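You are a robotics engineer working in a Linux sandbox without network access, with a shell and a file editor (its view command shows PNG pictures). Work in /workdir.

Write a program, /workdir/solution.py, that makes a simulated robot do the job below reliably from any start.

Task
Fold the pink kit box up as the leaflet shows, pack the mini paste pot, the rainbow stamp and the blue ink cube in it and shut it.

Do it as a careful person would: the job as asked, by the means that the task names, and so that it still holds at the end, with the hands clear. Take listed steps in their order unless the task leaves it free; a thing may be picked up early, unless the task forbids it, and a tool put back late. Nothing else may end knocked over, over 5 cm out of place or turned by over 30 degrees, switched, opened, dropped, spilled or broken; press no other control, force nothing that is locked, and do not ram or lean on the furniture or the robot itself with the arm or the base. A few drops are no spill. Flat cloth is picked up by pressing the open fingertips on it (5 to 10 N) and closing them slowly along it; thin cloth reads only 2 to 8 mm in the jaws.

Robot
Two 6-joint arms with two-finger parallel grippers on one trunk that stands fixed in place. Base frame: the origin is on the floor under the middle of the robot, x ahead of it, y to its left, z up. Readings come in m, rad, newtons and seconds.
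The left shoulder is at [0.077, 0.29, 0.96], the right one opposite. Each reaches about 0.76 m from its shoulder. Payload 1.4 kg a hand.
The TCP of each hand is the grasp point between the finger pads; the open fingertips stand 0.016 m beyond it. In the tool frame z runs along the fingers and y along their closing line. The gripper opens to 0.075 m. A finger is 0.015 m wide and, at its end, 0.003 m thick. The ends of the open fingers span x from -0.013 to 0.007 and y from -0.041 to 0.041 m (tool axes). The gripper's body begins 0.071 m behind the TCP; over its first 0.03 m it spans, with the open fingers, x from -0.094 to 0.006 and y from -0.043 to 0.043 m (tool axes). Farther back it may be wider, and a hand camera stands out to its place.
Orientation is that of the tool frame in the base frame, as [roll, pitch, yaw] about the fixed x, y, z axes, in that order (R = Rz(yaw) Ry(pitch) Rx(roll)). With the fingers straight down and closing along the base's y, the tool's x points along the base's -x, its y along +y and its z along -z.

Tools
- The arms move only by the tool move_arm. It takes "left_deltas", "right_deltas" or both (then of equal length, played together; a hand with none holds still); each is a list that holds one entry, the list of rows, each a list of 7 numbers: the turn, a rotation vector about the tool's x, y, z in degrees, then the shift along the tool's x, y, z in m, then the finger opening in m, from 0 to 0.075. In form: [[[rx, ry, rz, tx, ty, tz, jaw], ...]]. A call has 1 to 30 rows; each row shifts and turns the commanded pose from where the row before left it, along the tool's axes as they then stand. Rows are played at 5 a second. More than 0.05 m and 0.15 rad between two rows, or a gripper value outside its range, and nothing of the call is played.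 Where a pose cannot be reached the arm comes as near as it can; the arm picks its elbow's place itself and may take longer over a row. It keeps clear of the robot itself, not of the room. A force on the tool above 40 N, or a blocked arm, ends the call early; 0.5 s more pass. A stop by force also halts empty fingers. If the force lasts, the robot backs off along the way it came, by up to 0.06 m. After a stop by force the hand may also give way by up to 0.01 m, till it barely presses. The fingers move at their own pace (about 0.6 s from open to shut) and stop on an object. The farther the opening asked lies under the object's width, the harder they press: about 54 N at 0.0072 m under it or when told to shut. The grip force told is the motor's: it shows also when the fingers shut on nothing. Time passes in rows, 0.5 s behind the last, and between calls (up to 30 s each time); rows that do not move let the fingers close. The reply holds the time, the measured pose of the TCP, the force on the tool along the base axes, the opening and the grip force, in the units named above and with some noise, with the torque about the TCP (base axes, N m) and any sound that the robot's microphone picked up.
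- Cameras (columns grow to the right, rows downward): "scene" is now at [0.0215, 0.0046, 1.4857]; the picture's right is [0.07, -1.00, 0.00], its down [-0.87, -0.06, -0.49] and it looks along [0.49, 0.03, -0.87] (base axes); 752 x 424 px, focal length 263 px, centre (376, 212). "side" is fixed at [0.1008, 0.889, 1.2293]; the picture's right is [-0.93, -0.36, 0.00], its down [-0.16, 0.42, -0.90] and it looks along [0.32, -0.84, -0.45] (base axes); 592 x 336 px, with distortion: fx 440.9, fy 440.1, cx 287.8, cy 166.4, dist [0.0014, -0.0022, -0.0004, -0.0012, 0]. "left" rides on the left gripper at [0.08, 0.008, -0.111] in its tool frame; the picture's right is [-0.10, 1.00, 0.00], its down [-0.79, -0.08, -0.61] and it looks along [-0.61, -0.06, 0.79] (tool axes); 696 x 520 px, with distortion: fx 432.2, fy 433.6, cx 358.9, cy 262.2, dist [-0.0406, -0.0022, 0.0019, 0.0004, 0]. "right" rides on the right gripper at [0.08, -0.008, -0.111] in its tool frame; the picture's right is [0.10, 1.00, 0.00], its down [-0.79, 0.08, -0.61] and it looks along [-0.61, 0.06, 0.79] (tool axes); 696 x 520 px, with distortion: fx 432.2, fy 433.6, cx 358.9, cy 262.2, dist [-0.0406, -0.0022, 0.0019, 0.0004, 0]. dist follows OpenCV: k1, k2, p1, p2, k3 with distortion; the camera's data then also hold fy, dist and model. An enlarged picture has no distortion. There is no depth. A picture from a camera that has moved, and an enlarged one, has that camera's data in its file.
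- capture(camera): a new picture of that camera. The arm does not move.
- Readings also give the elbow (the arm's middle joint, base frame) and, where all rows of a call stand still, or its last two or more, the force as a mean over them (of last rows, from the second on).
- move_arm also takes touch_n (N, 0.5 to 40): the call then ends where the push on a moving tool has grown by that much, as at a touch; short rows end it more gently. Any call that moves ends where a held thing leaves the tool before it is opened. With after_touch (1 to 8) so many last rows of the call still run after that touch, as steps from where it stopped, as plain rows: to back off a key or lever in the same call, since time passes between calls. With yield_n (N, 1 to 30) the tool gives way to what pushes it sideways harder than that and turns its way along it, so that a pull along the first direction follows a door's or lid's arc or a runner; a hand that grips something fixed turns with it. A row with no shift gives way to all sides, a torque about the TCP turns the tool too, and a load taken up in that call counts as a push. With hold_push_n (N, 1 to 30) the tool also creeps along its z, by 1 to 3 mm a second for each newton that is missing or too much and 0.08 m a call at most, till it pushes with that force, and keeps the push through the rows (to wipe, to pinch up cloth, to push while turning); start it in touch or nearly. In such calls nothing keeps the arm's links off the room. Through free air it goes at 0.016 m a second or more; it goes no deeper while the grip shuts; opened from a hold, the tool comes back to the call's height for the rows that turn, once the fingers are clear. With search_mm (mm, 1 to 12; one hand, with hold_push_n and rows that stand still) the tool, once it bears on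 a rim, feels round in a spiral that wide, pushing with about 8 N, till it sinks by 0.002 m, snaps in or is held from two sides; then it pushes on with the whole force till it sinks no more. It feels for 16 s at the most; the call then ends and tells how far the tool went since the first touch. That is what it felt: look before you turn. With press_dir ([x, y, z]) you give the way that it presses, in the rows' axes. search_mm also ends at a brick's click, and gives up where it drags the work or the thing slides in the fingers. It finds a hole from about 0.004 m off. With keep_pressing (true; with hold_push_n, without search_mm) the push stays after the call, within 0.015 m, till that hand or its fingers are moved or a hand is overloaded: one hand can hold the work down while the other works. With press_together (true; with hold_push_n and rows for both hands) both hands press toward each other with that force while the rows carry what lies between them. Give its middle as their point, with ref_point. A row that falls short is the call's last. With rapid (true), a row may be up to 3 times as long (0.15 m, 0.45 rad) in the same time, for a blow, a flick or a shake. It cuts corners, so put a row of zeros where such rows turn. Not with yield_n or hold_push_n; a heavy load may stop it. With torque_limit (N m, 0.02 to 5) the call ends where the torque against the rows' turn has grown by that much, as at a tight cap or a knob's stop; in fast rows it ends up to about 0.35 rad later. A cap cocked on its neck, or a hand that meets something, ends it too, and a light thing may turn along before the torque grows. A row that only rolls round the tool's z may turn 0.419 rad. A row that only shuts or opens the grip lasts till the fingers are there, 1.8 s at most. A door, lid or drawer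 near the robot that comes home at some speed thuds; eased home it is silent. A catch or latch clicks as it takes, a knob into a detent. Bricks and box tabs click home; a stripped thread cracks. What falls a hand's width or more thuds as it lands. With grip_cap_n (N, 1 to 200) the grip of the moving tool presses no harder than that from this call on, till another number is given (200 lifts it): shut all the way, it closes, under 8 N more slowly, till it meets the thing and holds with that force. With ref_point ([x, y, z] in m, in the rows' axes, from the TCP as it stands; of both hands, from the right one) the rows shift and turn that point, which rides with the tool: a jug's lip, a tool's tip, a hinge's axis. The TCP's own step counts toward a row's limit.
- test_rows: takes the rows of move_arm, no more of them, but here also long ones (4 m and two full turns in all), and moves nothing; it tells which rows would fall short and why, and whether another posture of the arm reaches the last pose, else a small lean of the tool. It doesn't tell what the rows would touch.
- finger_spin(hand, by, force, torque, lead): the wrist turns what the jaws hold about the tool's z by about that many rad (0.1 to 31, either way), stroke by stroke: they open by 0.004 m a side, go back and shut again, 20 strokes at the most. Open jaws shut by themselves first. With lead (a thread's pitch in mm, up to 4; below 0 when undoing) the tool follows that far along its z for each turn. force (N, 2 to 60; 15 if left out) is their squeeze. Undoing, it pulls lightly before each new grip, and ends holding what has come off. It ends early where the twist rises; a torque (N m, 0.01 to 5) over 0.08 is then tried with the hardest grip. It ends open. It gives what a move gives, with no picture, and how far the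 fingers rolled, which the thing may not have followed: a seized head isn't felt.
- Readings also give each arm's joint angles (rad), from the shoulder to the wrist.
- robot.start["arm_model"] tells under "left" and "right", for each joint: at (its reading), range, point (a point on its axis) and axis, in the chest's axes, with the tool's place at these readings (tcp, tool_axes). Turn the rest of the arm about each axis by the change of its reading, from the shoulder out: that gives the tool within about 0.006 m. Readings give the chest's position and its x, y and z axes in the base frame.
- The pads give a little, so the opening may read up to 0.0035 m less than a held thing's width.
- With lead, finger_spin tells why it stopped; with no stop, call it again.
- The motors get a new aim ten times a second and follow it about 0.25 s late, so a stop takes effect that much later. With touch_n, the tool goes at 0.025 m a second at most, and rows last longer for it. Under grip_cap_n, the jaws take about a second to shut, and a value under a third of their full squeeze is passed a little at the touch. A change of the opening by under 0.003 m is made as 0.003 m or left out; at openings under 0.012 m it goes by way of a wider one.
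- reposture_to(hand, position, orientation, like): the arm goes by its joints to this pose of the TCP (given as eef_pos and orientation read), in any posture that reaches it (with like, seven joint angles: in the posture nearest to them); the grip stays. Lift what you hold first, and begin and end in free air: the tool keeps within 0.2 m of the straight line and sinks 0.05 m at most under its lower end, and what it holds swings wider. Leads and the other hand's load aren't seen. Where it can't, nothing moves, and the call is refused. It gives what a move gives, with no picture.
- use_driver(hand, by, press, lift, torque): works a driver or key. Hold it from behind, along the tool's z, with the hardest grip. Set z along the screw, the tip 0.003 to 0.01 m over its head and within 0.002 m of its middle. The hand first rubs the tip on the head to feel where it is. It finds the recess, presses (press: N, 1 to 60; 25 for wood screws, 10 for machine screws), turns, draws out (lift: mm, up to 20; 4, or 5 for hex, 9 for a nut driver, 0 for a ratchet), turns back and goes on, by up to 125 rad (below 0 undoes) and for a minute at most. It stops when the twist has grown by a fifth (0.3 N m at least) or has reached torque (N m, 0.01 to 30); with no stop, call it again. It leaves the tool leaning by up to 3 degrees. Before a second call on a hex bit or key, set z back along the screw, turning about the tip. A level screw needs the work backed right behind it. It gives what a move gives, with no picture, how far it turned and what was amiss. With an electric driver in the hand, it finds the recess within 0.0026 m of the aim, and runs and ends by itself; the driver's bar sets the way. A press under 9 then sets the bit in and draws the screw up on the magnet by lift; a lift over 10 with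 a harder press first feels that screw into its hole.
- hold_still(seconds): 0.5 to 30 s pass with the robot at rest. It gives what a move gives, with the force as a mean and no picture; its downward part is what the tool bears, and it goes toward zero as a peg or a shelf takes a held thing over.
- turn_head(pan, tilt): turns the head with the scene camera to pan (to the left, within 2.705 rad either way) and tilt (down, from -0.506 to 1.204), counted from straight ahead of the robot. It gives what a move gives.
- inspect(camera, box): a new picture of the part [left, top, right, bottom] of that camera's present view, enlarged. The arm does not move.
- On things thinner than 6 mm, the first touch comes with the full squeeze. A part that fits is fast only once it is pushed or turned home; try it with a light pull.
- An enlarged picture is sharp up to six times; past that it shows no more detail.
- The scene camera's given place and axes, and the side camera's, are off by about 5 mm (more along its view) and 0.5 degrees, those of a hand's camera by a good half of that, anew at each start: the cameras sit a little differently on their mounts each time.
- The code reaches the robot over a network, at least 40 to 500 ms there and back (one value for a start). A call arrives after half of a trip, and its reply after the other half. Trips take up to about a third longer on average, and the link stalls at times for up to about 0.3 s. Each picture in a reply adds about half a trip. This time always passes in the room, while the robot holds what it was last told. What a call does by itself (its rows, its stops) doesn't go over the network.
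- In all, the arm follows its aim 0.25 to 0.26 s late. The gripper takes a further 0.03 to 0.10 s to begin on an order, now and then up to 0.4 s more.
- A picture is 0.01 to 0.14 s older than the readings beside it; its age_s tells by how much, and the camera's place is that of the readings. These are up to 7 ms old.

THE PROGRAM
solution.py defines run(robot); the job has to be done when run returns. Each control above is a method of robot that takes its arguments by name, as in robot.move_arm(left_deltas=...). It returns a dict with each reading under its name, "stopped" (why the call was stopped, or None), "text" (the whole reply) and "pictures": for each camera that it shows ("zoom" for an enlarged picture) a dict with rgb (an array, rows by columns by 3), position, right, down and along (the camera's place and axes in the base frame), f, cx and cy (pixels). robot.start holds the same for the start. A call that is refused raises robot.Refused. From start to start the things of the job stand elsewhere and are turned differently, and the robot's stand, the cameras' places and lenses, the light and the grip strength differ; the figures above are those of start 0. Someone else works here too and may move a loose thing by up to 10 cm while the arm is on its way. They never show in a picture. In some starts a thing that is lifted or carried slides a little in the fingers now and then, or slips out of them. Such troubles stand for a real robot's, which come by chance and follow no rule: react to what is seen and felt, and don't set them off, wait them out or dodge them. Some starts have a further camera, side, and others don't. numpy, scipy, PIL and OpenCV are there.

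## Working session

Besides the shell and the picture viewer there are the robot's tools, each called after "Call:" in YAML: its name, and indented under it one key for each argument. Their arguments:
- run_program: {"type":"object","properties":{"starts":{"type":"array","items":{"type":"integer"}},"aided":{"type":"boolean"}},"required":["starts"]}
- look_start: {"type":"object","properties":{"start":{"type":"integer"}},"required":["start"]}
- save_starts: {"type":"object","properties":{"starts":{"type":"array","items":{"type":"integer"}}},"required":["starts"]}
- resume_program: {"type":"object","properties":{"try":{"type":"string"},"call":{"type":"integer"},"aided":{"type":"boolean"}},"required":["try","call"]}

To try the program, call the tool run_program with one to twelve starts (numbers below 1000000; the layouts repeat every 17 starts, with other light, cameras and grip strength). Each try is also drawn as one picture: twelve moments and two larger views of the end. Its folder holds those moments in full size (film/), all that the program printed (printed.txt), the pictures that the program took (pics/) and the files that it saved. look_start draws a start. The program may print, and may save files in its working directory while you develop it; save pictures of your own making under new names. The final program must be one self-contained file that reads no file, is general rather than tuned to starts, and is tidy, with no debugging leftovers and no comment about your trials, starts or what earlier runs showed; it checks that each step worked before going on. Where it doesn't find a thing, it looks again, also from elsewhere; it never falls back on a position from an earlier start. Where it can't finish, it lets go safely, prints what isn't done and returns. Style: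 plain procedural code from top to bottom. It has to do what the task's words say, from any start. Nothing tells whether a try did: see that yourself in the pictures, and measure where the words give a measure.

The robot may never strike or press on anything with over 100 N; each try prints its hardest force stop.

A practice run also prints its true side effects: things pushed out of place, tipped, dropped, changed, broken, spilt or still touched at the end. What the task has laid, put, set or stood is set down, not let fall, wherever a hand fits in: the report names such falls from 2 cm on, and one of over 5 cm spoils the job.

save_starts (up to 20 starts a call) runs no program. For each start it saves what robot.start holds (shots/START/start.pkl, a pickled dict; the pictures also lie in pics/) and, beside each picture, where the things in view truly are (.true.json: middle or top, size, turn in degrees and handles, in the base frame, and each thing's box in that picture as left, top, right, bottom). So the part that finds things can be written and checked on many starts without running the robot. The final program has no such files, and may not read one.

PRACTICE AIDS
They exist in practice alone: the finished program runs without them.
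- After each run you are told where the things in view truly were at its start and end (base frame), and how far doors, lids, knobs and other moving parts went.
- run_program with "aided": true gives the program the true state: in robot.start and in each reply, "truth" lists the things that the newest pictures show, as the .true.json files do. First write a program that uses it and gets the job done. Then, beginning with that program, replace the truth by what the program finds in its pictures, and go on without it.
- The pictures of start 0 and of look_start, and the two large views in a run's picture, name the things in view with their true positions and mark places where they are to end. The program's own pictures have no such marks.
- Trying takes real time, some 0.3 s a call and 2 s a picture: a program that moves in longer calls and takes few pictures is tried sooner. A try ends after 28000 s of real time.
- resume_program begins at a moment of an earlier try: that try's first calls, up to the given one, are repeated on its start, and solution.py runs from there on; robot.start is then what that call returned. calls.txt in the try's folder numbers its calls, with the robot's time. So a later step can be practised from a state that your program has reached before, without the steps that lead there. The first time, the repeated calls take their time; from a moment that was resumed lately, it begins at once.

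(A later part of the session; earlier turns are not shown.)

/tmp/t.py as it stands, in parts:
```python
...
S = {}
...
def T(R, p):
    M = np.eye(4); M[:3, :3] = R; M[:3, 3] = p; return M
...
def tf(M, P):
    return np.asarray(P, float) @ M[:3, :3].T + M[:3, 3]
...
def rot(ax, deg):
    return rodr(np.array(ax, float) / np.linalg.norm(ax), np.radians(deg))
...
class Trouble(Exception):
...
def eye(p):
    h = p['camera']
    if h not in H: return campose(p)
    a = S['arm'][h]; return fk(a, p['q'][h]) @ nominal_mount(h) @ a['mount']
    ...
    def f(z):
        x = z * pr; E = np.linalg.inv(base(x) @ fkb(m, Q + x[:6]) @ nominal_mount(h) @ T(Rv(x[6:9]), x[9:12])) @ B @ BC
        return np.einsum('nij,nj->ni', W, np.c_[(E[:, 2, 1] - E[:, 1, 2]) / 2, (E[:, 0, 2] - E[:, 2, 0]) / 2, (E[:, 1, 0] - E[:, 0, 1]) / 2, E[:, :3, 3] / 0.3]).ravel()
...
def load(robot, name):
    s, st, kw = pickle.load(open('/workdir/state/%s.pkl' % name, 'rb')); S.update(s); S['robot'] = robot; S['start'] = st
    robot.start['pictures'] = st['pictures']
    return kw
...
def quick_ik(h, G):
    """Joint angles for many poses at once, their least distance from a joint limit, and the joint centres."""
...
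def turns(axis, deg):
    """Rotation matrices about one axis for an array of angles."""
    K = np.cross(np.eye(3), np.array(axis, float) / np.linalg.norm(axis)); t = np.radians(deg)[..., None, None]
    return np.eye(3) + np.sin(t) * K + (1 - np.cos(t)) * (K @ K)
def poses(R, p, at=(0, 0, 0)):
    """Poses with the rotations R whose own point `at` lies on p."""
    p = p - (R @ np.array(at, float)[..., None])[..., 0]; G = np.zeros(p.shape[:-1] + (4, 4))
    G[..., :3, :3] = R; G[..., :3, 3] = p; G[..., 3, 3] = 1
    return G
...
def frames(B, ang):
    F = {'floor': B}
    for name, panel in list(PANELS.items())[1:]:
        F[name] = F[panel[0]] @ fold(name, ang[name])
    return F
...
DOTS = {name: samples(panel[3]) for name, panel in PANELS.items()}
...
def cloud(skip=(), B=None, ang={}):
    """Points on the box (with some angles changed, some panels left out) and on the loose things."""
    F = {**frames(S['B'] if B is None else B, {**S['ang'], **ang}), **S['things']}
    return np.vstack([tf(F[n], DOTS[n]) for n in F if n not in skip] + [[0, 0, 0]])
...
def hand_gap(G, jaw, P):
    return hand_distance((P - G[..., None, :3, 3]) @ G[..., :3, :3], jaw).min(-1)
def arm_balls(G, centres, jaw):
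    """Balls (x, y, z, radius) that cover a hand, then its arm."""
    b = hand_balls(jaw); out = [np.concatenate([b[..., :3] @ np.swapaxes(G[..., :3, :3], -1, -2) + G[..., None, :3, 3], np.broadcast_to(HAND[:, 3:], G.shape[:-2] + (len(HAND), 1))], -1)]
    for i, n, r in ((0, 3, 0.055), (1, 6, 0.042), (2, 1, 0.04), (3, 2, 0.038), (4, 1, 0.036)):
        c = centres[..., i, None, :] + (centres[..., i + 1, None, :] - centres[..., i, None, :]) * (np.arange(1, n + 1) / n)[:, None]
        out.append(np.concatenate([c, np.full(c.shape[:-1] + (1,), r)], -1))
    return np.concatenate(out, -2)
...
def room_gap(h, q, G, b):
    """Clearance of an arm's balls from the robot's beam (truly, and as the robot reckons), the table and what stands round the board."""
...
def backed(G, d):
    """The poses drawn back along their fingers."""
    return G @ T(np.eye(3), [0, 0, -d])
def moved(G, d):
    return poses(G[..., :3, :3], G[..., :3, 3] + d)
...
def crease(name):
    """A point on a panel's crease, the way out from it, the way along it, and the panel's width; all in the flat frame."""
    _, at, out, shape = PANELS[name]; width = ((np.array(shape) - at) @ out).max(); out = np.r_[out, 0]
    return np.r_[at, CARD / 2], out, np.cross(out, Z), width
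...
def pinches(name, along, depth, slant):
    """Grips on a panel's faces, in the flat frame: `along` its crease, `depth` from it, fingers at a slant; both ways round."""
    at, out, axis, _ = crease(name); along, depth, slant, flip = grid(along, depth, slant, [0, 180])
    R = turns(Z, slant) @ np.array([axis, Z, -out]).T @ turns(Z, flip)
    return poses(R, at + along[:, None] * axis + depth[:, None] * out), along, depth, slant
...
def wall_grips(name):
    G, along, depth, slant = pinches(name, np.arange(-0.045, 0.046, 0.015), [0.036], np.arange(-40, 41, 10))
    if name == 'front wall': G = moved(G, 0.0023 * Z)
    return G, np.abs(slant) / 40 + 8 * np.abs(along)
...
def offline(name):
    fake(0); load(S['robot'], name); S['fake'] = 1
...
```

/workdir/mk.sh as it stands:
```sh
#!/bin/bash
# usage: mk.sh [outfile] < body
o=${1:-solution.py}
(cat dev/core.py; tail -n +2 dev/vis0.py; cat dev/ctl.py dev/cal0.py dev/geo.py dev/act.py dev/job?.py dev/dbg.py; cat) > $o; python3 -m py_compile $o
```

Call:
resume_program:
  try: "045_start5"
  call: 439
  aided: true

```text
start 5: the program ran to its end; ended at 994 s after 81 calls; force stops 0; side effects: none; picture: runs/046_start5/film.png
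truly, at the start (base frame, m): pink kit box middle [0.432, 0.108, 0.739], turned 0.0 degrees; mini paste pot middle [0.266, -0.178, 0.749], turned -130.0 degrees; pink kit box inside top [0.432, 0.11, 0.74], turned 0.0 degrees; rainbow stamp middle [0.534, -0.234, 0.749], turned 17.0 degrees; blue ink cube middle [0.327, -0.089, 0.748], turned 0.0 degrees; pink kit box left side middle [0.325, 0.108, 0.739], turned to -0.0 degrees (shut 90.0, open 0.0); pink kit box left back ear middle [0.324, 0.218, 0.739], turned to 0.0 degrees (shut 90.0, open 0.0); pink kit box left front ear middle [0.325, -0.004, 0.739], turned to -0.0 degrees (shut 90.0, open 0.0); black project board middle [0.437, 0.12, 0.734], turned -90.0 degrees; pink kit box back wall middle [0.431, 0.219, 0.739], turned to -0.0 degrees (shut 90.0, open 0.0); pink kit box front wall middle [0.432, -0.002, 0.739], turned to -0.0 degrees (shut 90.0, open 0.0); pink kit box inner wall middle [0.432, -0.059, 0.739], turned to -0.0 degrees (shut 90.0, open 0.0); pink kit box left lid wing middle [0.332, 0.329, 0.739], turned to 0.0 degrees (shut 90.0, open 0.0); pink kit box wall top middle [0.432, -0.031, 0.739], turned to -0.0 degrees (shut 90.0, open 0.0); pink kit box right side middle [0.539, 0.109, 0.739], turned to -0.0 degrees (shut 90.0, open 0.0); pink kit box lid middle [0.431, 0.326, 0.739], turned to 0.0 degrees (shut 90.0, open 0.0)
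truly, at the end (base frame, m): pink kit box middle [0.411, 0.047, 0.739], turned -7.0 degrees; mini paste pot middle [0.266, -0.178, 0.749], turned -130.0 degrees; pink kit box inside top [0.412, 0.049, 0.74], turned -7.0 degrees; rainbow stamp middle [0.534, -0.234, 0.749], turned 17.0 degrees; blue ink cube middle [0.315, -0.257, 0.748], turned 29.0 degrees; pink kit box left back ear middle [0.37, 0.134, 0.764], turned to 93.7 degrees (shut 90.0, open 0.0); pink kit box right back ear middle [0.475, 0.12, 0.765], turned to 93.6 degrees (shut 90.0, open 0.0); pink kit box left side middle [0.332, 0.058, 0.765], turned to 91.3 degrees (shut 90.0, open 0.0); pink kit box back wall middle [0.426, 0.157, 0.739], turned to 0.1 degrees (shut 90.0, open 0.0); black project board middle [0.437, 0.12, 0.734], turned -90.0 degrees; pink kit box right side middle [0.492, 0.037, 0.765], turned to 89.1 degrees (shut 90.0, open 0.0); pink kit box wall top middle [0.401, -0.034, 0.791], turned to 87.4 degrees (shut 90.0, open 0.0); pink kit box inner wall middle [0.401, -0.032, 0.766], turned to 91.8 degrees (shut 90.0, open 0.0); pink kit box left front ear middle [0.35, -0.028, 0.764], turned to 89.6 degrees (shut 90.0, open 0.0); pink kit box front wall middle [0.4, -0.037, 0.765], turned to 89.5 degrees (shut 90.0, open 0.0); pink kit box right front ear middle [0.452, -0.041, 0.765], turned to 89.6 degrees (shut 90.0, open 0.0)
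truly, parts that move: pink kit box left side turns from 90 (shut) to 0 (open) degrees: -0 at the start, -0 to 91.5 on the way, 91.3 at the end; pink kit box left back ear turns from 90 (shut) to 0 (open) degrees: 0 at the start, 0 to 172 on the way, 93.7 at the end; pink kit box left front ear turns from 90 (shut) to 0 (open) degrees: -0 at the start, -0 to 89.6 on the way, 89.6 at the end; pink kit box back wall turns from 90 (shut) to 0 (open) degrees: -0 at the start, -2.8 to 1.1 on the way, 0.1 at the end; pink kit box front wall turns from 90 (shut) to 0 (open) degrees: -0 at the start, -0 to 90.5 on the way, 89.5 at the end; pink kit box inner wall turns from 90 (shut) to 0 (open) degrees: -0 at the start, -0 to 105.9 on the way, 91.8 at the end; pink kit box left lid wing turns from 90 (shut) to 0 (open) degrees: 0 at the start, 0 to 42.1 on the way, 23.1 at the end; pink kit box wall top turns from 90 (shut) to 0 (open) degrees: -0 at the start, -0 to 96.1 on the way, 87.4 at the end
prefold right lid wing right front wall 2.849
raised 0 0 1 F 0 0 1 g6 fw=90 lid=-1 rlidw=44
down -1 -3 0 F 0 0 1 g6 fw=90 lid=-1
draw back right 0.00
look left 0.36
bw=1 fw=90 iw=92 lbe=94 lfe=90 ls=91 rbe=94 rfe=90 rs=89 wt=87 | box [0.399, 0.056, 0.739] 1.0 t0
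saved a5wpre at call 470
sweep left lid wing left 1.261
end -29 6 -10 F 4 0 -3 g0 fw=90 llidw=19
borne -29 6 -10 F 4 0 -4 g0 fw=90 llidw=18
swept -1 -1 -1 F 0 0 1 g0 fw=90 llidw=23 lid=-1
sweep right lid wing left 1.085
end -22 1 -13 F 0 0 0 g0 fw=90 llidw=23
borne 7 2 3 F 0 0 2 g0 fw=90 llidw=23 rlidw=15
swept -2 0 0 F 0 0 0 g0 fw=90 llidw=23
look left 0.36
fw=90 iw=92 lbe=94 lfe=90 ls=91 rbe=94 rfe=90 rs=89 wt=87 | box [0.411, 0.047, 0.739] -7.0 t0
saved a5wings at call 520
```

```bash
cd /workdir
./mk.sh /tmp/t.py <<'E'
offline('a5tray'); S['verbose']=0
for n in ('left back ear','right back ear'): S['ang'][n]=94
S['things']={}
def tilt(B, roll, pitch, ang):
    M=B@T(rot(X,pitch)@rot(Y,roll),[0,0,0]); low=np.vstack([tf(F,DOTS[n]) for n,F in frames(M,ang).items()])[:,2].min()
    return moved(M,(S['board'][2,3]+0.004-low)*Z)
import itertools
for cx,cy in ((0.39,0.03),(0.37,0.0),(0.41,0.0)):
  B=T(np.eye(3),[cx,cy,0.738]); S['B']=B
  gR,_=wall_grips('front wall'); gR=gR[np.abs(gR[:,0,3])<1e-3]; gR=gR[(np.abs(gR[:,0,2])<0.4)&(gR[:,0,0]<0)]
  print('B',cx,cy,'R slants',np.degrees(np.arcsin(gR[:,0,2])).round())
  for name,pre in (('left lid wing',{}),('right lid wing',{'left lid wing':88})):
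    grips,along,_,slant=pinches(name,[0.02*np.sign(crease(name)[2][1]),0.04*np.sign(crease(name)[2][1])],[0.04],np.arange(-60,61,15))
    att=list(itertools.product(range(-70,61,10),(0,15,30)))
    tab={}
    for w in (0,150):
        ang={**S['ang'],**pre,name:w}; Bs=[tilt(B,*a,ang) for a in att]
        GL=np.array([frames(b,ang)[name] for b in Bs])@grips[:,None]; GR=np.array([frames(b,ang)['front wall'] for b in Bs])@gR[:,None]
        def marg(h,G):
            q,room,c=quick_ik(h,G); f=room_gap(h,q,G,arm_balls(G,c,0.03)); return np.where(f<0.012,-1,room),q
        mL,qL=marg('left',GL); 
        if w==0: mL=np.minimum(mL,marg('left',backed(GL,0.05))[0])
        mR,_=marg('right',GR); near=cloud([name],np.eye(4),ang); clear=hand_gap(frames(np.eye(4),ang)[name]@grips,0.002,near)
        tab[w]=(mL,mR,clear,qL)
    out=[]
    for i in range(len(grips)):
        for j in range(len(gR)):
            m=[np.minimum(np.minimum(tab[w][0][i],tab[w][1][j]),0.45)-0.002*np.abs(np.array(att)).sum(1) for w in (0,150)]
            k=[x.argmax() for x in m]
            if np.abs(tab[0][3][i,k[0]]-tab[150][3][i,k[1]]).max()<3.2: out.append((min(m[0].max(),m[1].max()),i,j,k))
    out.sort(key=lambda o:-o[0]-(tab[150][2][o[1]]>0.001))
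    for m,i,j,k in out[:3]: print(' ',name,'%.2f'%m,'grip',grips[i,:2,3].round(3),grips[i,:2,2].round(2),'clear %.0f'%(1e3*tab[150][2][i]),'R',j,att[k[0]],att[k[1]],np.degrees(tab[0][3][i,k[0]]).round(),np.degrees(tab[150][3][i,k[1]]).round())
E
python3 /tmp/t.py; python3 -c "
import pickle,numpy as np
s=pickle.load(open('/workdir/state/a5tray.pkl','rb'))[0]; print(np.degrees(s['arm']['left']['rng']).round())"
```

```text
B 0.39 0.03 R slants [ 20.  10.   0. -10. -20.]
  left lid wing 0.32 grip [-0.118  0.258] [ 0.97 -0.26] clear 7 R 0 (30, 30) (-40, 0) [ 21. -56. 150.  32. 108.  76.] [-13.  41. 106.  57.  78.  76.]
  left lid wing 0.31 grip [-0.118  0.238] [ 0.97 -0.26] clear 8 R 0 (30, 30) (-40, 0) [ 58. -35. 150.  28. 135. -74.] [  5.  36. 107.  57.  72. -87.]
  left lid wing 0.30 grip [-0.118  0.258] [ 0.97 -0.26] clear 9 R 0 (30, 30) (-40, 0) [ 55. -41. 151.  31. 133. -78.] [  2.  37. 107.  58.  73. -91.]
  right lid wing -0.60 grip [0.118 0.238] [-0.97 -0.26] clear 4 R 1 (-70, 0) (10, 0) [-7. 45. 62. 97. 77. 81.] [-12.  39. 148. -54.  65.  81.]
  right lid wing -0.60 grip [0.118 0.238] [-0.97 -0.26] clear 4 R 2 (-70, 0) (10, 15) [-7. 45. 62. 97. 77. 81.] [ -3.  10. 149. -25.  81.  75.]
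  right lid wing -0.60 grip [0.118 0.238] [-0.97 -0.26] clear 4 R 3 (-70, 0) (0, 30) [-7. 45. 62. 97. 77. 81.] [  8.  -7. 148. -16.  97.  68.]
B 0.37 0.0 R slants [ 20.  10.   0. -10. -20.]
  left lid wing 0.33 grip [-0.118  0.238] [ 0.87 -0.5 ] clear 8 R 0 (30, 30) (-30, 0) [ 61. -42. 149.  32. 123. -75.] [  2.  43. 103.  64.  57. -90.]
  left lid wing 0.33 grip [-0.118  0.238] [ 0.87 -0.5 ] clear 8 R 1 (30, 30) (-30, 0) [ 61. -42. 149.  32. 123. -75.] [  2.  43. 103.  64.  57. -90.]
  left lid wing 0.33 grip [-0.118  0.258] [ 0.87 -0.5 ] clear 9 R 0 (30, 30) (-30, 0) [ 58. -47. 149.  36. 120. -78.] [ -1.  43. 103.  66.  59. -93.]
  right lid wing -0.45 grip [0.118 0.238] [-0.97 -0.26] clear 4 R 1 (-70, 0) (20, 0) [-3. 38. 73. 91. 75. 84.] [ -5.  30. 149. -36.  71.  85.]
  right lid wing -0.47 grip [0.118 0.258] [-0.97 -0.26] clear 7 R 1 (-70, 0) (20, 0) [-6. 39. 72. 92. 76. 82.] [-10.  30. 148. -34.  68.  81.]
  right lid wing -0.53 grip [0.118 0.258] [-1.  0.] clear 9 R 1 (-70, 0) (20, 15) [-0. 39. 68. 95. 89. 87.] [  9.   1. 145.  -4. 106.  87.]
B 0.41 0.0 R slants [ 20.  10.   0. -10. -20.]
  left lid wing 0.33 grip [-0.118  0.238] [ 0.87 -0.5 ] clear 8 R 0 (30, 30) (-40, 0) [ 49. -36. 148.  23. 114. -85.] [  2.  40. 102.  58.  58. -90.]
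  left lid wing 0.33 grip [-0.118  0.238] [ 0.97 -0.26] clear 8 R 0 (30, 30) (-40, 0) [ 58. -24. 146.  22. 135. -74.] [  9.  40. 100.  59.  71. -83.]
  left lid wing 0.33 grip [-0.118  0.258] [ 0.87 -0.5 ] clear 9 R 0 (30, 30) (-40, 0) [ 45. -41. 148.  26. 111. -88.] [ -1.  41. 101.  60.  59. -93.]
  right lid wing -0.75 grip [0.118 0.238] [-0.97 -0.26] clear 6 R 1 (-70, 0) (10, 0) [  8.  54.  41. 105.  71. -85.] [ 13.  36. 149. -55.  84. -83.]
  right lid wing -0.75 grip [0.118 0.238] [-0.97 -0.26] clear 6 R 2 (-70, 0) (10, 15) [  8.  54.  41. 105.  71. -85.] [ 21.  15. 144. -25.  99. -89.]
  right lid wing -0.75 grip [0.118 0.238] [-0.97 -0.26] clear 6 R 3 (-70, 0) (0, 15) [  8.  54.  41. 105.  71. -85.] [ 21.  22. 152. -50. 100. -92.]
[[-148.  173.]
 [ -88.  118.]
 [   2.  175.]
 [ -88.   88.]
 [   2.  178.]
 [-118.  118.]]
```

```bash
cd /workdir; ./mk.sh /tmp/t.py <<'E'
offline('a5tray'); S['verbose']=0
for n in ('left back ear','right back ear'): S['ang'][n]=94
S['things']={}
def tilt(B, roll, pitch, ang):
    M=B@T(rot(X,pitch)@rot(Y,roll),[0,0,0]); low=np.vstack([tf(F,DOTS[n]) for n,F in frames(M,ang).items()])[:,2].min()
    return moved(M,(S['board'][2,3]+0.004-low)*Z)
import itertools
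for cx,cy,yaw in ((0.38,0.03,0),(0.35,0.03,0),(0.38,0.03,20),(0.40,0.03,35),(0.35,0.03,-25)):
  B=T(rot(Z,yaw),[cx,cy,0.738]); S['B']=B
  gR,_=wall_grips('front wall'); gR=gR[np.abs(gR[:,0,3])<1e-3]; gR=gR[(np.abs(gR[:,0,2])<0.4)&(gR[:,0,0]<0)]
  print('B',cx,cy,yaw)
  for name,pre in (('left lid wing',{}),('right lid wing',{'left lid wing':88})):
    grips,along,_,slant=pinches(name,[0.02*np.sign(crease(name)[2][1]),0.04*np.sign(crease(name)[2][1])],[0.04],np.arange(-60,61,15))
    att=list(itertools.product(range(-90,61,10),(0,15,30)))
    tab={}
    for w in (0,152):
        ang={**S['ang'],**pre,name:w}; Bs=[tilt(B,*a,ang) for a in att]
        GL=np.array([frames(b,ang)[name] for b in Bs])@grips[:,None]; GR=np.array([frames(b,ang)['front wall'] for b in Bs])@gR[:,None]
        def marg(h,G):
            q,room,c=quick_ik(h,G); f=room_gap(h,q,G,arm_balls(G,c,0.03)); return np.where(f<0.012,-1,room),q
        mL,qL=marg('left',GL); 
        if w==0: mL=np.minimum(mL,marg('left',backed(GL,0.05))[0])
        mR,qR=marg('right',GR); near=cloud([name],np.eye(4),ang); clear=hand_gap(frames(np.eye(4),ang)[name]@grips,0.002,near)
        tab[w]=(mL,mR,clear,qL,qR)
    out=[]
    for i in range(len(grips)):
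        for j in range(len(gR)):
            m=[np.minimum(np.minimum(tab[w][0][i],tab[w][1][j]),0.35)-0.001*np.abs(np.array(att)).sum(1) for w in (0,152)]
            k=[x.argmax() for x in m]
            if np.abs(tab[0][3][i,k[0]]-tab[152][3][i,k[1]]).max()<3.2: out.append((min(m[0].max(),m[1].max()),i,j,k))
    out.sort(key=lambda o:-o[0]-(tab[152][2][o[1]]>0.001))
    for m,i,j,k in out[:2]: print(' ',name[:5],'%.2f'%m,'grip',grips[i,1,3].round(3),grips[i,1,2].round(2),'clear %.0f'%(1e3*tab[152][2][i]),'R',j,att[k[0]],att[k[1]],*[np.degrees(v).round().astype(int) for v in (tab[0][3][i,k[0]],tab[152][3][i,k[1]],tab[0][4][j,k[0]])])
E
python3 /tmp/t.py
```

```text
B 0.38 0.03 0
  left  0.29 grip 0.238 -0.5 clear 7 R 0 (30, 30) (-40, 0) [ 51 -49 152  33 116 -83] [ -2  38 107  60  60 -95] [23 48 86 43 59 21]
  left  0.29 grip 0.238 -0.5 clear 7 R 1 (30, 30) (-40, 0) [ 51 -49 152  33 116 -83] [ -2  38 107  60  60 -95] [22 58 69 61 56 14]
  right -0.46 grip 0.238 -0.26 clear 1 R 1 (-70, 0) (10, 0) [-8 42 67 95 77 81] [-12  41 152 -61  65  81] [ 64  32 151 -71 153  22]
  right -0.49 grip 0.258 -0.26 clear 3 R 1 (-70, 0) (20, 0) [-10  43  65  96  78  78] [-16  32 145 -34  64  76] [ 64  32 151 -71 153  22]
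B 0.35 0.03 0
  left  0.21 grip 0.238 -0.71 clear 2 R 2 (30, 30) (-30, 0) [ 42 -62 151  43  94 -90] [ -10   45  106   69   49 -103] [24 63 64 72 54  8]
  left  0.21 grip 0.238 -0.5 clear 7 R 2 (30, 30) (-30, 0) [ 63 -53 151  42 124 -73] [ -3  42 106  66  60 -95] [24 63 64 72 54  8]
  right -0.84 grip 0.238 0.0 clear 3 R 4 (-50, 0) (0, 30) [  9  77  14 130  83 -85] [ 38   6 155 -32 136 -95] [ 50  16 123  18 113  46]
  right -0.84 grip 0.258 0.0 clear 3 R 4 (-50, 0) (10, 30) [  7  77  14 130  85 -87] [ 34  -2 146  -5 133 -89] [ 50  16 123  18 113  46]
B 0.38 0.03 20
  left  0.30 grip 0.238 -0.71 clear 2 R 0 (20, 30) (-10, 0) [ 86 -38 154  39 140 -44] [-12  50 116  62  38 -85] [24 54 74 48 60  5]
  left  0.27 grip 0.238 -0.71 clear 2 R 1 (20, 30) (-10, 0) [ 86 -38 154  39 140 -44] [-12  50 116  62  38 -85] [25 66 52 69 60 -1]
  right 0.16 grip 0.238 -0.26 clear 3 R 4 (-90, 0) (-10, 30) [ 11  -7 119  62  76 -61] [ 46  -6 158 -19 143 -82] [ 48  25 155 -69 117  11]
  right 0.14 grip 0.258 -0.26 clear 3 R 4 (-90, 0) (-10, 30) [  7  -9 120  63  76 -65] [ 44 -13 160 -16 142 -84] [ 48  25 155 -69 117  11]
B 0.4 0.03 35
  left  0.27 grip 0.238 -0.71 clear 2 R 0 (10, 30) (0, 15) [ 95  -1 142  44 152 -13] [ -5  24 133  49  32 -40] [24 60 63 50 59 -7]
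  left  0.16 grip 0.258 -0.71 clear 5 R 0 (10, 30) (0, 15) [ 98  -4 142  53 151  -6] [ -9  23 133  54  34 -47] [24 60 63 50 59 -7]
  right 0.13 grip 0.238 -0.26 clear 3 R 3 (-80, 0) (-10, 15) [ 10  -4 118  64  71 -45] [ 55  13 158 -16 155 -40] [ 35  27 149 -68  90   1]
  right 0.10 grip 0.258 -0.26 clear 3 R 3 (-80, 0) (-10, 15) [  7  -7 120  65  71 -48] [ 55   8 163 -16 155 -40] [ 35  27 149 -68  90   1]
B 0.35 0.03 -25
  left  0.26 grip 0.238 0.0 clear 7 R 4 (30, 30) (-40, 0) [  4 -47 156   8  85  53] [ 3 53 78 71 97 67] [21 61 81 66 40 17]
  left  0.24 grip 0.258 0.0 clear 7 R 4 (30, 30) (-40, 0) [ -2 -45 153   9  79  50] [ 0 55 74 72 98 65] [21 61 81 66 40 17]
  right -1.00 grip 0.238 -0.26 clear 1 R 0 (0, 0) (10, 0) [  7 107  14 151  91  87] [ -9  46 122 -27  49  63] [ 49  29 115  28 109  73]
  right -1.00 grip 0.238 -0.26 clear 3 R 0 (0, 0) (50, 30) [ 15 107  14 151  84 -93] [ 23  23  91  55 103 -99] [ 49  29 115  28 109  73]
```

```bash
cd /workdir; ./mk.sh /tmp/t.py <<'E'
offline('a5tray'); S['verbose']=0
for n in ('left back ear','right back ear'): S['ang'][n]=94
S['things']={}
import itertools
att=np.array(list(itertools.product(range(-90,61,15),(0,15,30,45,60),range(-45,61,15),(0.33,0.38),(-0.06,))))
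def tilts(ang):
    R=turns(Z,att[:,2])@turns(X,att[:,1])@turns(Y,att[:,0]); P=cloud((),np.eye(4),ang)[:-1]
    M=poses(R,np.c_[att[:,3:5],0*att[:,0]],[0,-0.0845,0.026]); W=P@np.swapaxes(R,1,2)+M[:,None,:3,3]; dz=0.742-W[...,2].min(1)
    W[...,2]+=dz[:,None]; ok=(W[...,0].min(1)>0.17)&((W[...,0]-0.62-0.35*(W[...,2]-0.738)).max(1)<0)
    return moved(M,dz[:,None]*Z),ok
gR,_=wall_grips('front wall'); gR=gR[np.abs(gR[:,0,3])<1e-3]; gR=gR[(np.abs(gR[:,0,2])<0.4)&(gR[:,0,0]<0)][::2]
def marg(h,G):
    q,room,c=quick_ik(h,G); k=room>0.1; f=np.zeros(room.shape); f[k]=room_gap(h,q[k],G[k],arm_balls(G[k],c[k],0.03)); return np.where(f<0.012,-1,room),q
for name,pre in (('left lid wing',{}),('right lid wing',{'left lid wing':88})):
    sg=np.sign(crease(name)[2][1]); grips,along,_,slant=pinches(name,[0.03*sg,0.052*sg],[0.036],np.arange(-90,91,15))
    k=(grips[:,1,2]<0.1)&((grips[:,1,2]>-0.75)|(grips[:,1,3]>0.26)); grips=grips[k]
    clear=np.min([hand_gap(frames(np.eye(4),{**S['ang'],**pre,name:w})[name]@grips,0.002,cloud([name],np.eye(4),{**pre,name:w})) for w in (90,150)],0); grips=grips[clear>-0.003]; clear=clear[clear>-0.003]
    tab={}
    for w in (0,152):
        ang={**S['ang'],**pre,name:w}; Bs,ok=tilts(ang); F=frames(np.eye(4),ang)
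        GL=Bs@F[name]@grips[:,None]; GR=Bs@F['front wall']@gR[:,None]
        mL,qL=marg('left',GL)
        if w==0: mL=np.minimum(mL,marg('left',backed(GL,0.05))[0])
        mR,qR=marg('right',GR); tab[w]=(np.where(ok,mL,-1),mR,qL,qR)
    out=[]
    for i in range(len(grips)):
        for j in range(len(gR)):
            m=[np.minimum(np.minimum(tab[w][0][i],tab[w][1][j]),0.4)-0.001*np.abs(att[:,:3]).sum(1) for w in (0,152)]
            ks=[np.argsort(-x)[:40] for x in m]; d=np.abs(tab[0][2][i,ks[0],None]-tab[152][2][i,None,ks[1]]).max(-1)
            sc=np.minimum(m[0][ks[0],None],m[1][None,ks[1]])-0.001*np.abs(att[ks[0],None,:3]-att[None,ks[1],:3]).sum(-1)-(d>3); a,b=np.unravel_index(sc.argmax(),sc.shape)
            out.append((sc.max(),i,j,(ks[0][a],ks[1][b])))
    out.sort(key=lambda o:-o[0])
    for m,i,j,k in out[:7]: print(name[:5],'%.2f'%m,'grip',grips[i,1,3].round(3),grips[i,1,2].round(2),'clear %.0f'%(1e3*clear[i]),'R',j,*att[list(k),:4].round(2).tolist(),*[np.degrees(v).round().astype(int) for v in (tab[0][2][i,k[0]],tab[152][2][i,k[1]])])
E
time python3 /tmp/t.py
```

```text
left  0.28 grip 0.27 -0.87 clear 0 R 0 [0.0, 45.0, 0.0, 0.38] [-15.0, 15.0, 15.0, 0.38] [ -9 -33 139  42  46  16] [-33  28 134  66  52  86]
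left  0.28 grip 0.27 -0.87 clear 0 R 1 [0.0, 45.0, 0.0, 0.38] [-15.0, 15.0, 15.0, 0.38] [ -9 -33 139  42  46  16] [-33  28 134  66  52  86]
left  0.28 grip 0.27 -0.87 clear 0 R 2 [0.0, 45.0, 0.0, 0.38] [-15.0, 15.0, 15.0, 0.38] [ -9 -33 139  42  46  16] [-33  28 134  66  52  86]
left  0.27 grip 0.27 -0.71 clear 0 R 0 [0.0, 45.0, 0.0, 0.38] [-30.0, 15.0, 15.0, 0.38] [ -7 -51 151  29  54  30] [-26  17 132  65  62  86]
left  0.27 grip 0.27 -0.71 clear 0 R 1 [0.0, 45.0, 0.0, 0.38] [-30.0, 15.0, 15.0, 0.33] [ -7 -51 151  29  54  30] [-33   9 142  64  66  80]
left  0.27 grip 0.27 -0.71 clear 0 R 2 [0.0, 45.0, 0.0, 0.38] [-30.0, 15.0, 15.0, 0.38] [ -7 -51 151  29  54  30] [-26  17 132  65  62  86]
left  0.26 grip 0.248 -0.71 clear 0 R 0 [-15.0, 60.0, 15.0, 0.38] [-15.0, 15.0, 15.0, 0.38] [ 59 -48 140  37 120  55] [-21  26 130  68  59  96]
right 0.13 grip 0.27 -1.0 clear 0 R 0 [-30.0, 45.0, 30.0, 0.38] [-15.0, 60.0, 30.0, 0.38] [ 0 -2 98 59 51  8] [  34  -11   99   65   76 -101]
right 0.13 grip 0.27 -1.0 clear 0 R 1 [-30.0, 45.0, 30.0, 0.38] [-15.0, 60.0, 30.0, 0.38] [ 0 -2 98 59 51  8] [  34  -11   99   65   76 -101]
right 0.10 grip 0.27 -1.0 clear 0 R 2 [-30.0, 45.0, 30.0, 0.38] [-15.0, 60.0, 30.0, 0.38] [ 0 -2 98 59 51  8] [  34  -11   99   65   76 -101]
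right 0.05 grip 0.248 -0.5 clear 0 R 2 [-90.0, 0.0, 15.0, 0.38] [-30.0, 30.0, 0.0, 0.38] [-20  -1 125  60  60  82] [ -7  -6 153 -39  56  53]
right 0.03 grip 0.248 -0.71 clear 0 R 2 [-90.0, 0.0, 15.0, 0.38] [-15.0, 15.0, 0.0, 0.38] [-26   6 128  59  46  72] [-19  24 143 -38  33  55]
right 0.03 grip 0.248 -0.5 clear 2 R 2 [-90.0, 0.0, 15.0, 0.38] [-15.0, 45.0, 15.0, 0.33] [ -3  -5 119  60  60 -78] [ 57 -28 147  19 136 -90]
right 0.01 grip 0.248 -0.26 clear 7 R 2 [-90.0, 0.0, 15.0, 0.38] [0.0, 30.0, 15.0, 0.38] [  7  -2 115  63  75 -70] [ 43  -9 155  -6 135 -77]
real	0m0.733s
user	0m0.797s
sys	0m0.131s
```

```bash
cd /workdir; ls; wc -l dev/*.py; cat mk.sh; cat off.sh; cat v.sh
```

```text
__pycache__
alltruth.py
dev
dev_ctx3
geo.py
mk.sh
off.sh
pics
runs
shots
solution.py
start0
state
v.sh
  191 dev/act.py
   39 dev/base0.py
   60 dev/cal0.py
   22 dev/cam.py
   81 dev/core.py
  185 dev/ctl.py
   67 dev/dbg.py
   41 dev/fitcol.py
  149 dev/geo.py
  125 dev/job1.py
   38 dev/job2.py
   60 dev/job3.py
   28 dev/kin.py
   15 dev/plot.py
    8 dev/shots.py
   58 dev/vis0.py
 1167 total
#!/bin/bash
# usage: mk.sh [outfile] < body
o=${1:-solution.py}
(cat dev/core.py; tail -n +2 dev/vis0.py; cat dev/ctl.py dev/cal0.py dev/geo.py dev/act.py dev/job?.py dev/dbg.py; cat) > $o; python3 -m py_compile $o
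#!/bin/bash
# off.sh 'statements' [starts] : plan offline with a fake robot
./mk.sh /tmp/t.py <<Q
import sys; sys.path.insert(0,'/workdir/dev')
for s in ${2:-range(17)}:
    fake(s); t=time.time(); print('--',s)
    try:
        rest('left'); rest('right'); $1
    except Trouble as e: print('TROUBLE',e)
    print('%.0fs'%(time.time()-t))
Q
python3 /tmp/t.py 2>&1 | grep -v "${3:-^lean}" | tr '\n' ';' | sed 's/-- /\n/g; s/hold the floor down/pin/g'
#!/bin/bash
# v.sh run pattern cols scale [last n]
python3 - "$@" <<'P'
import sys,glob,re; sys.path.insert(0,'/workdir/dev')
import cam
a=sys.argv; run=sorted(glob.glob('/workdir/runs/'+a[1]+'*'))[-1]
fs=[f for f in sorted(glob.glob(run+'/pics/*.png')) if re.search(a[2],f.split('/')[-1]) and '/000_' not in f]
if len(a)>5: fs=eval('fs['+a[5]+']')
print(len(fs)); cam.montage(fs,'/tmp/a.png',int(a[3]),float(a[4]))
P
```

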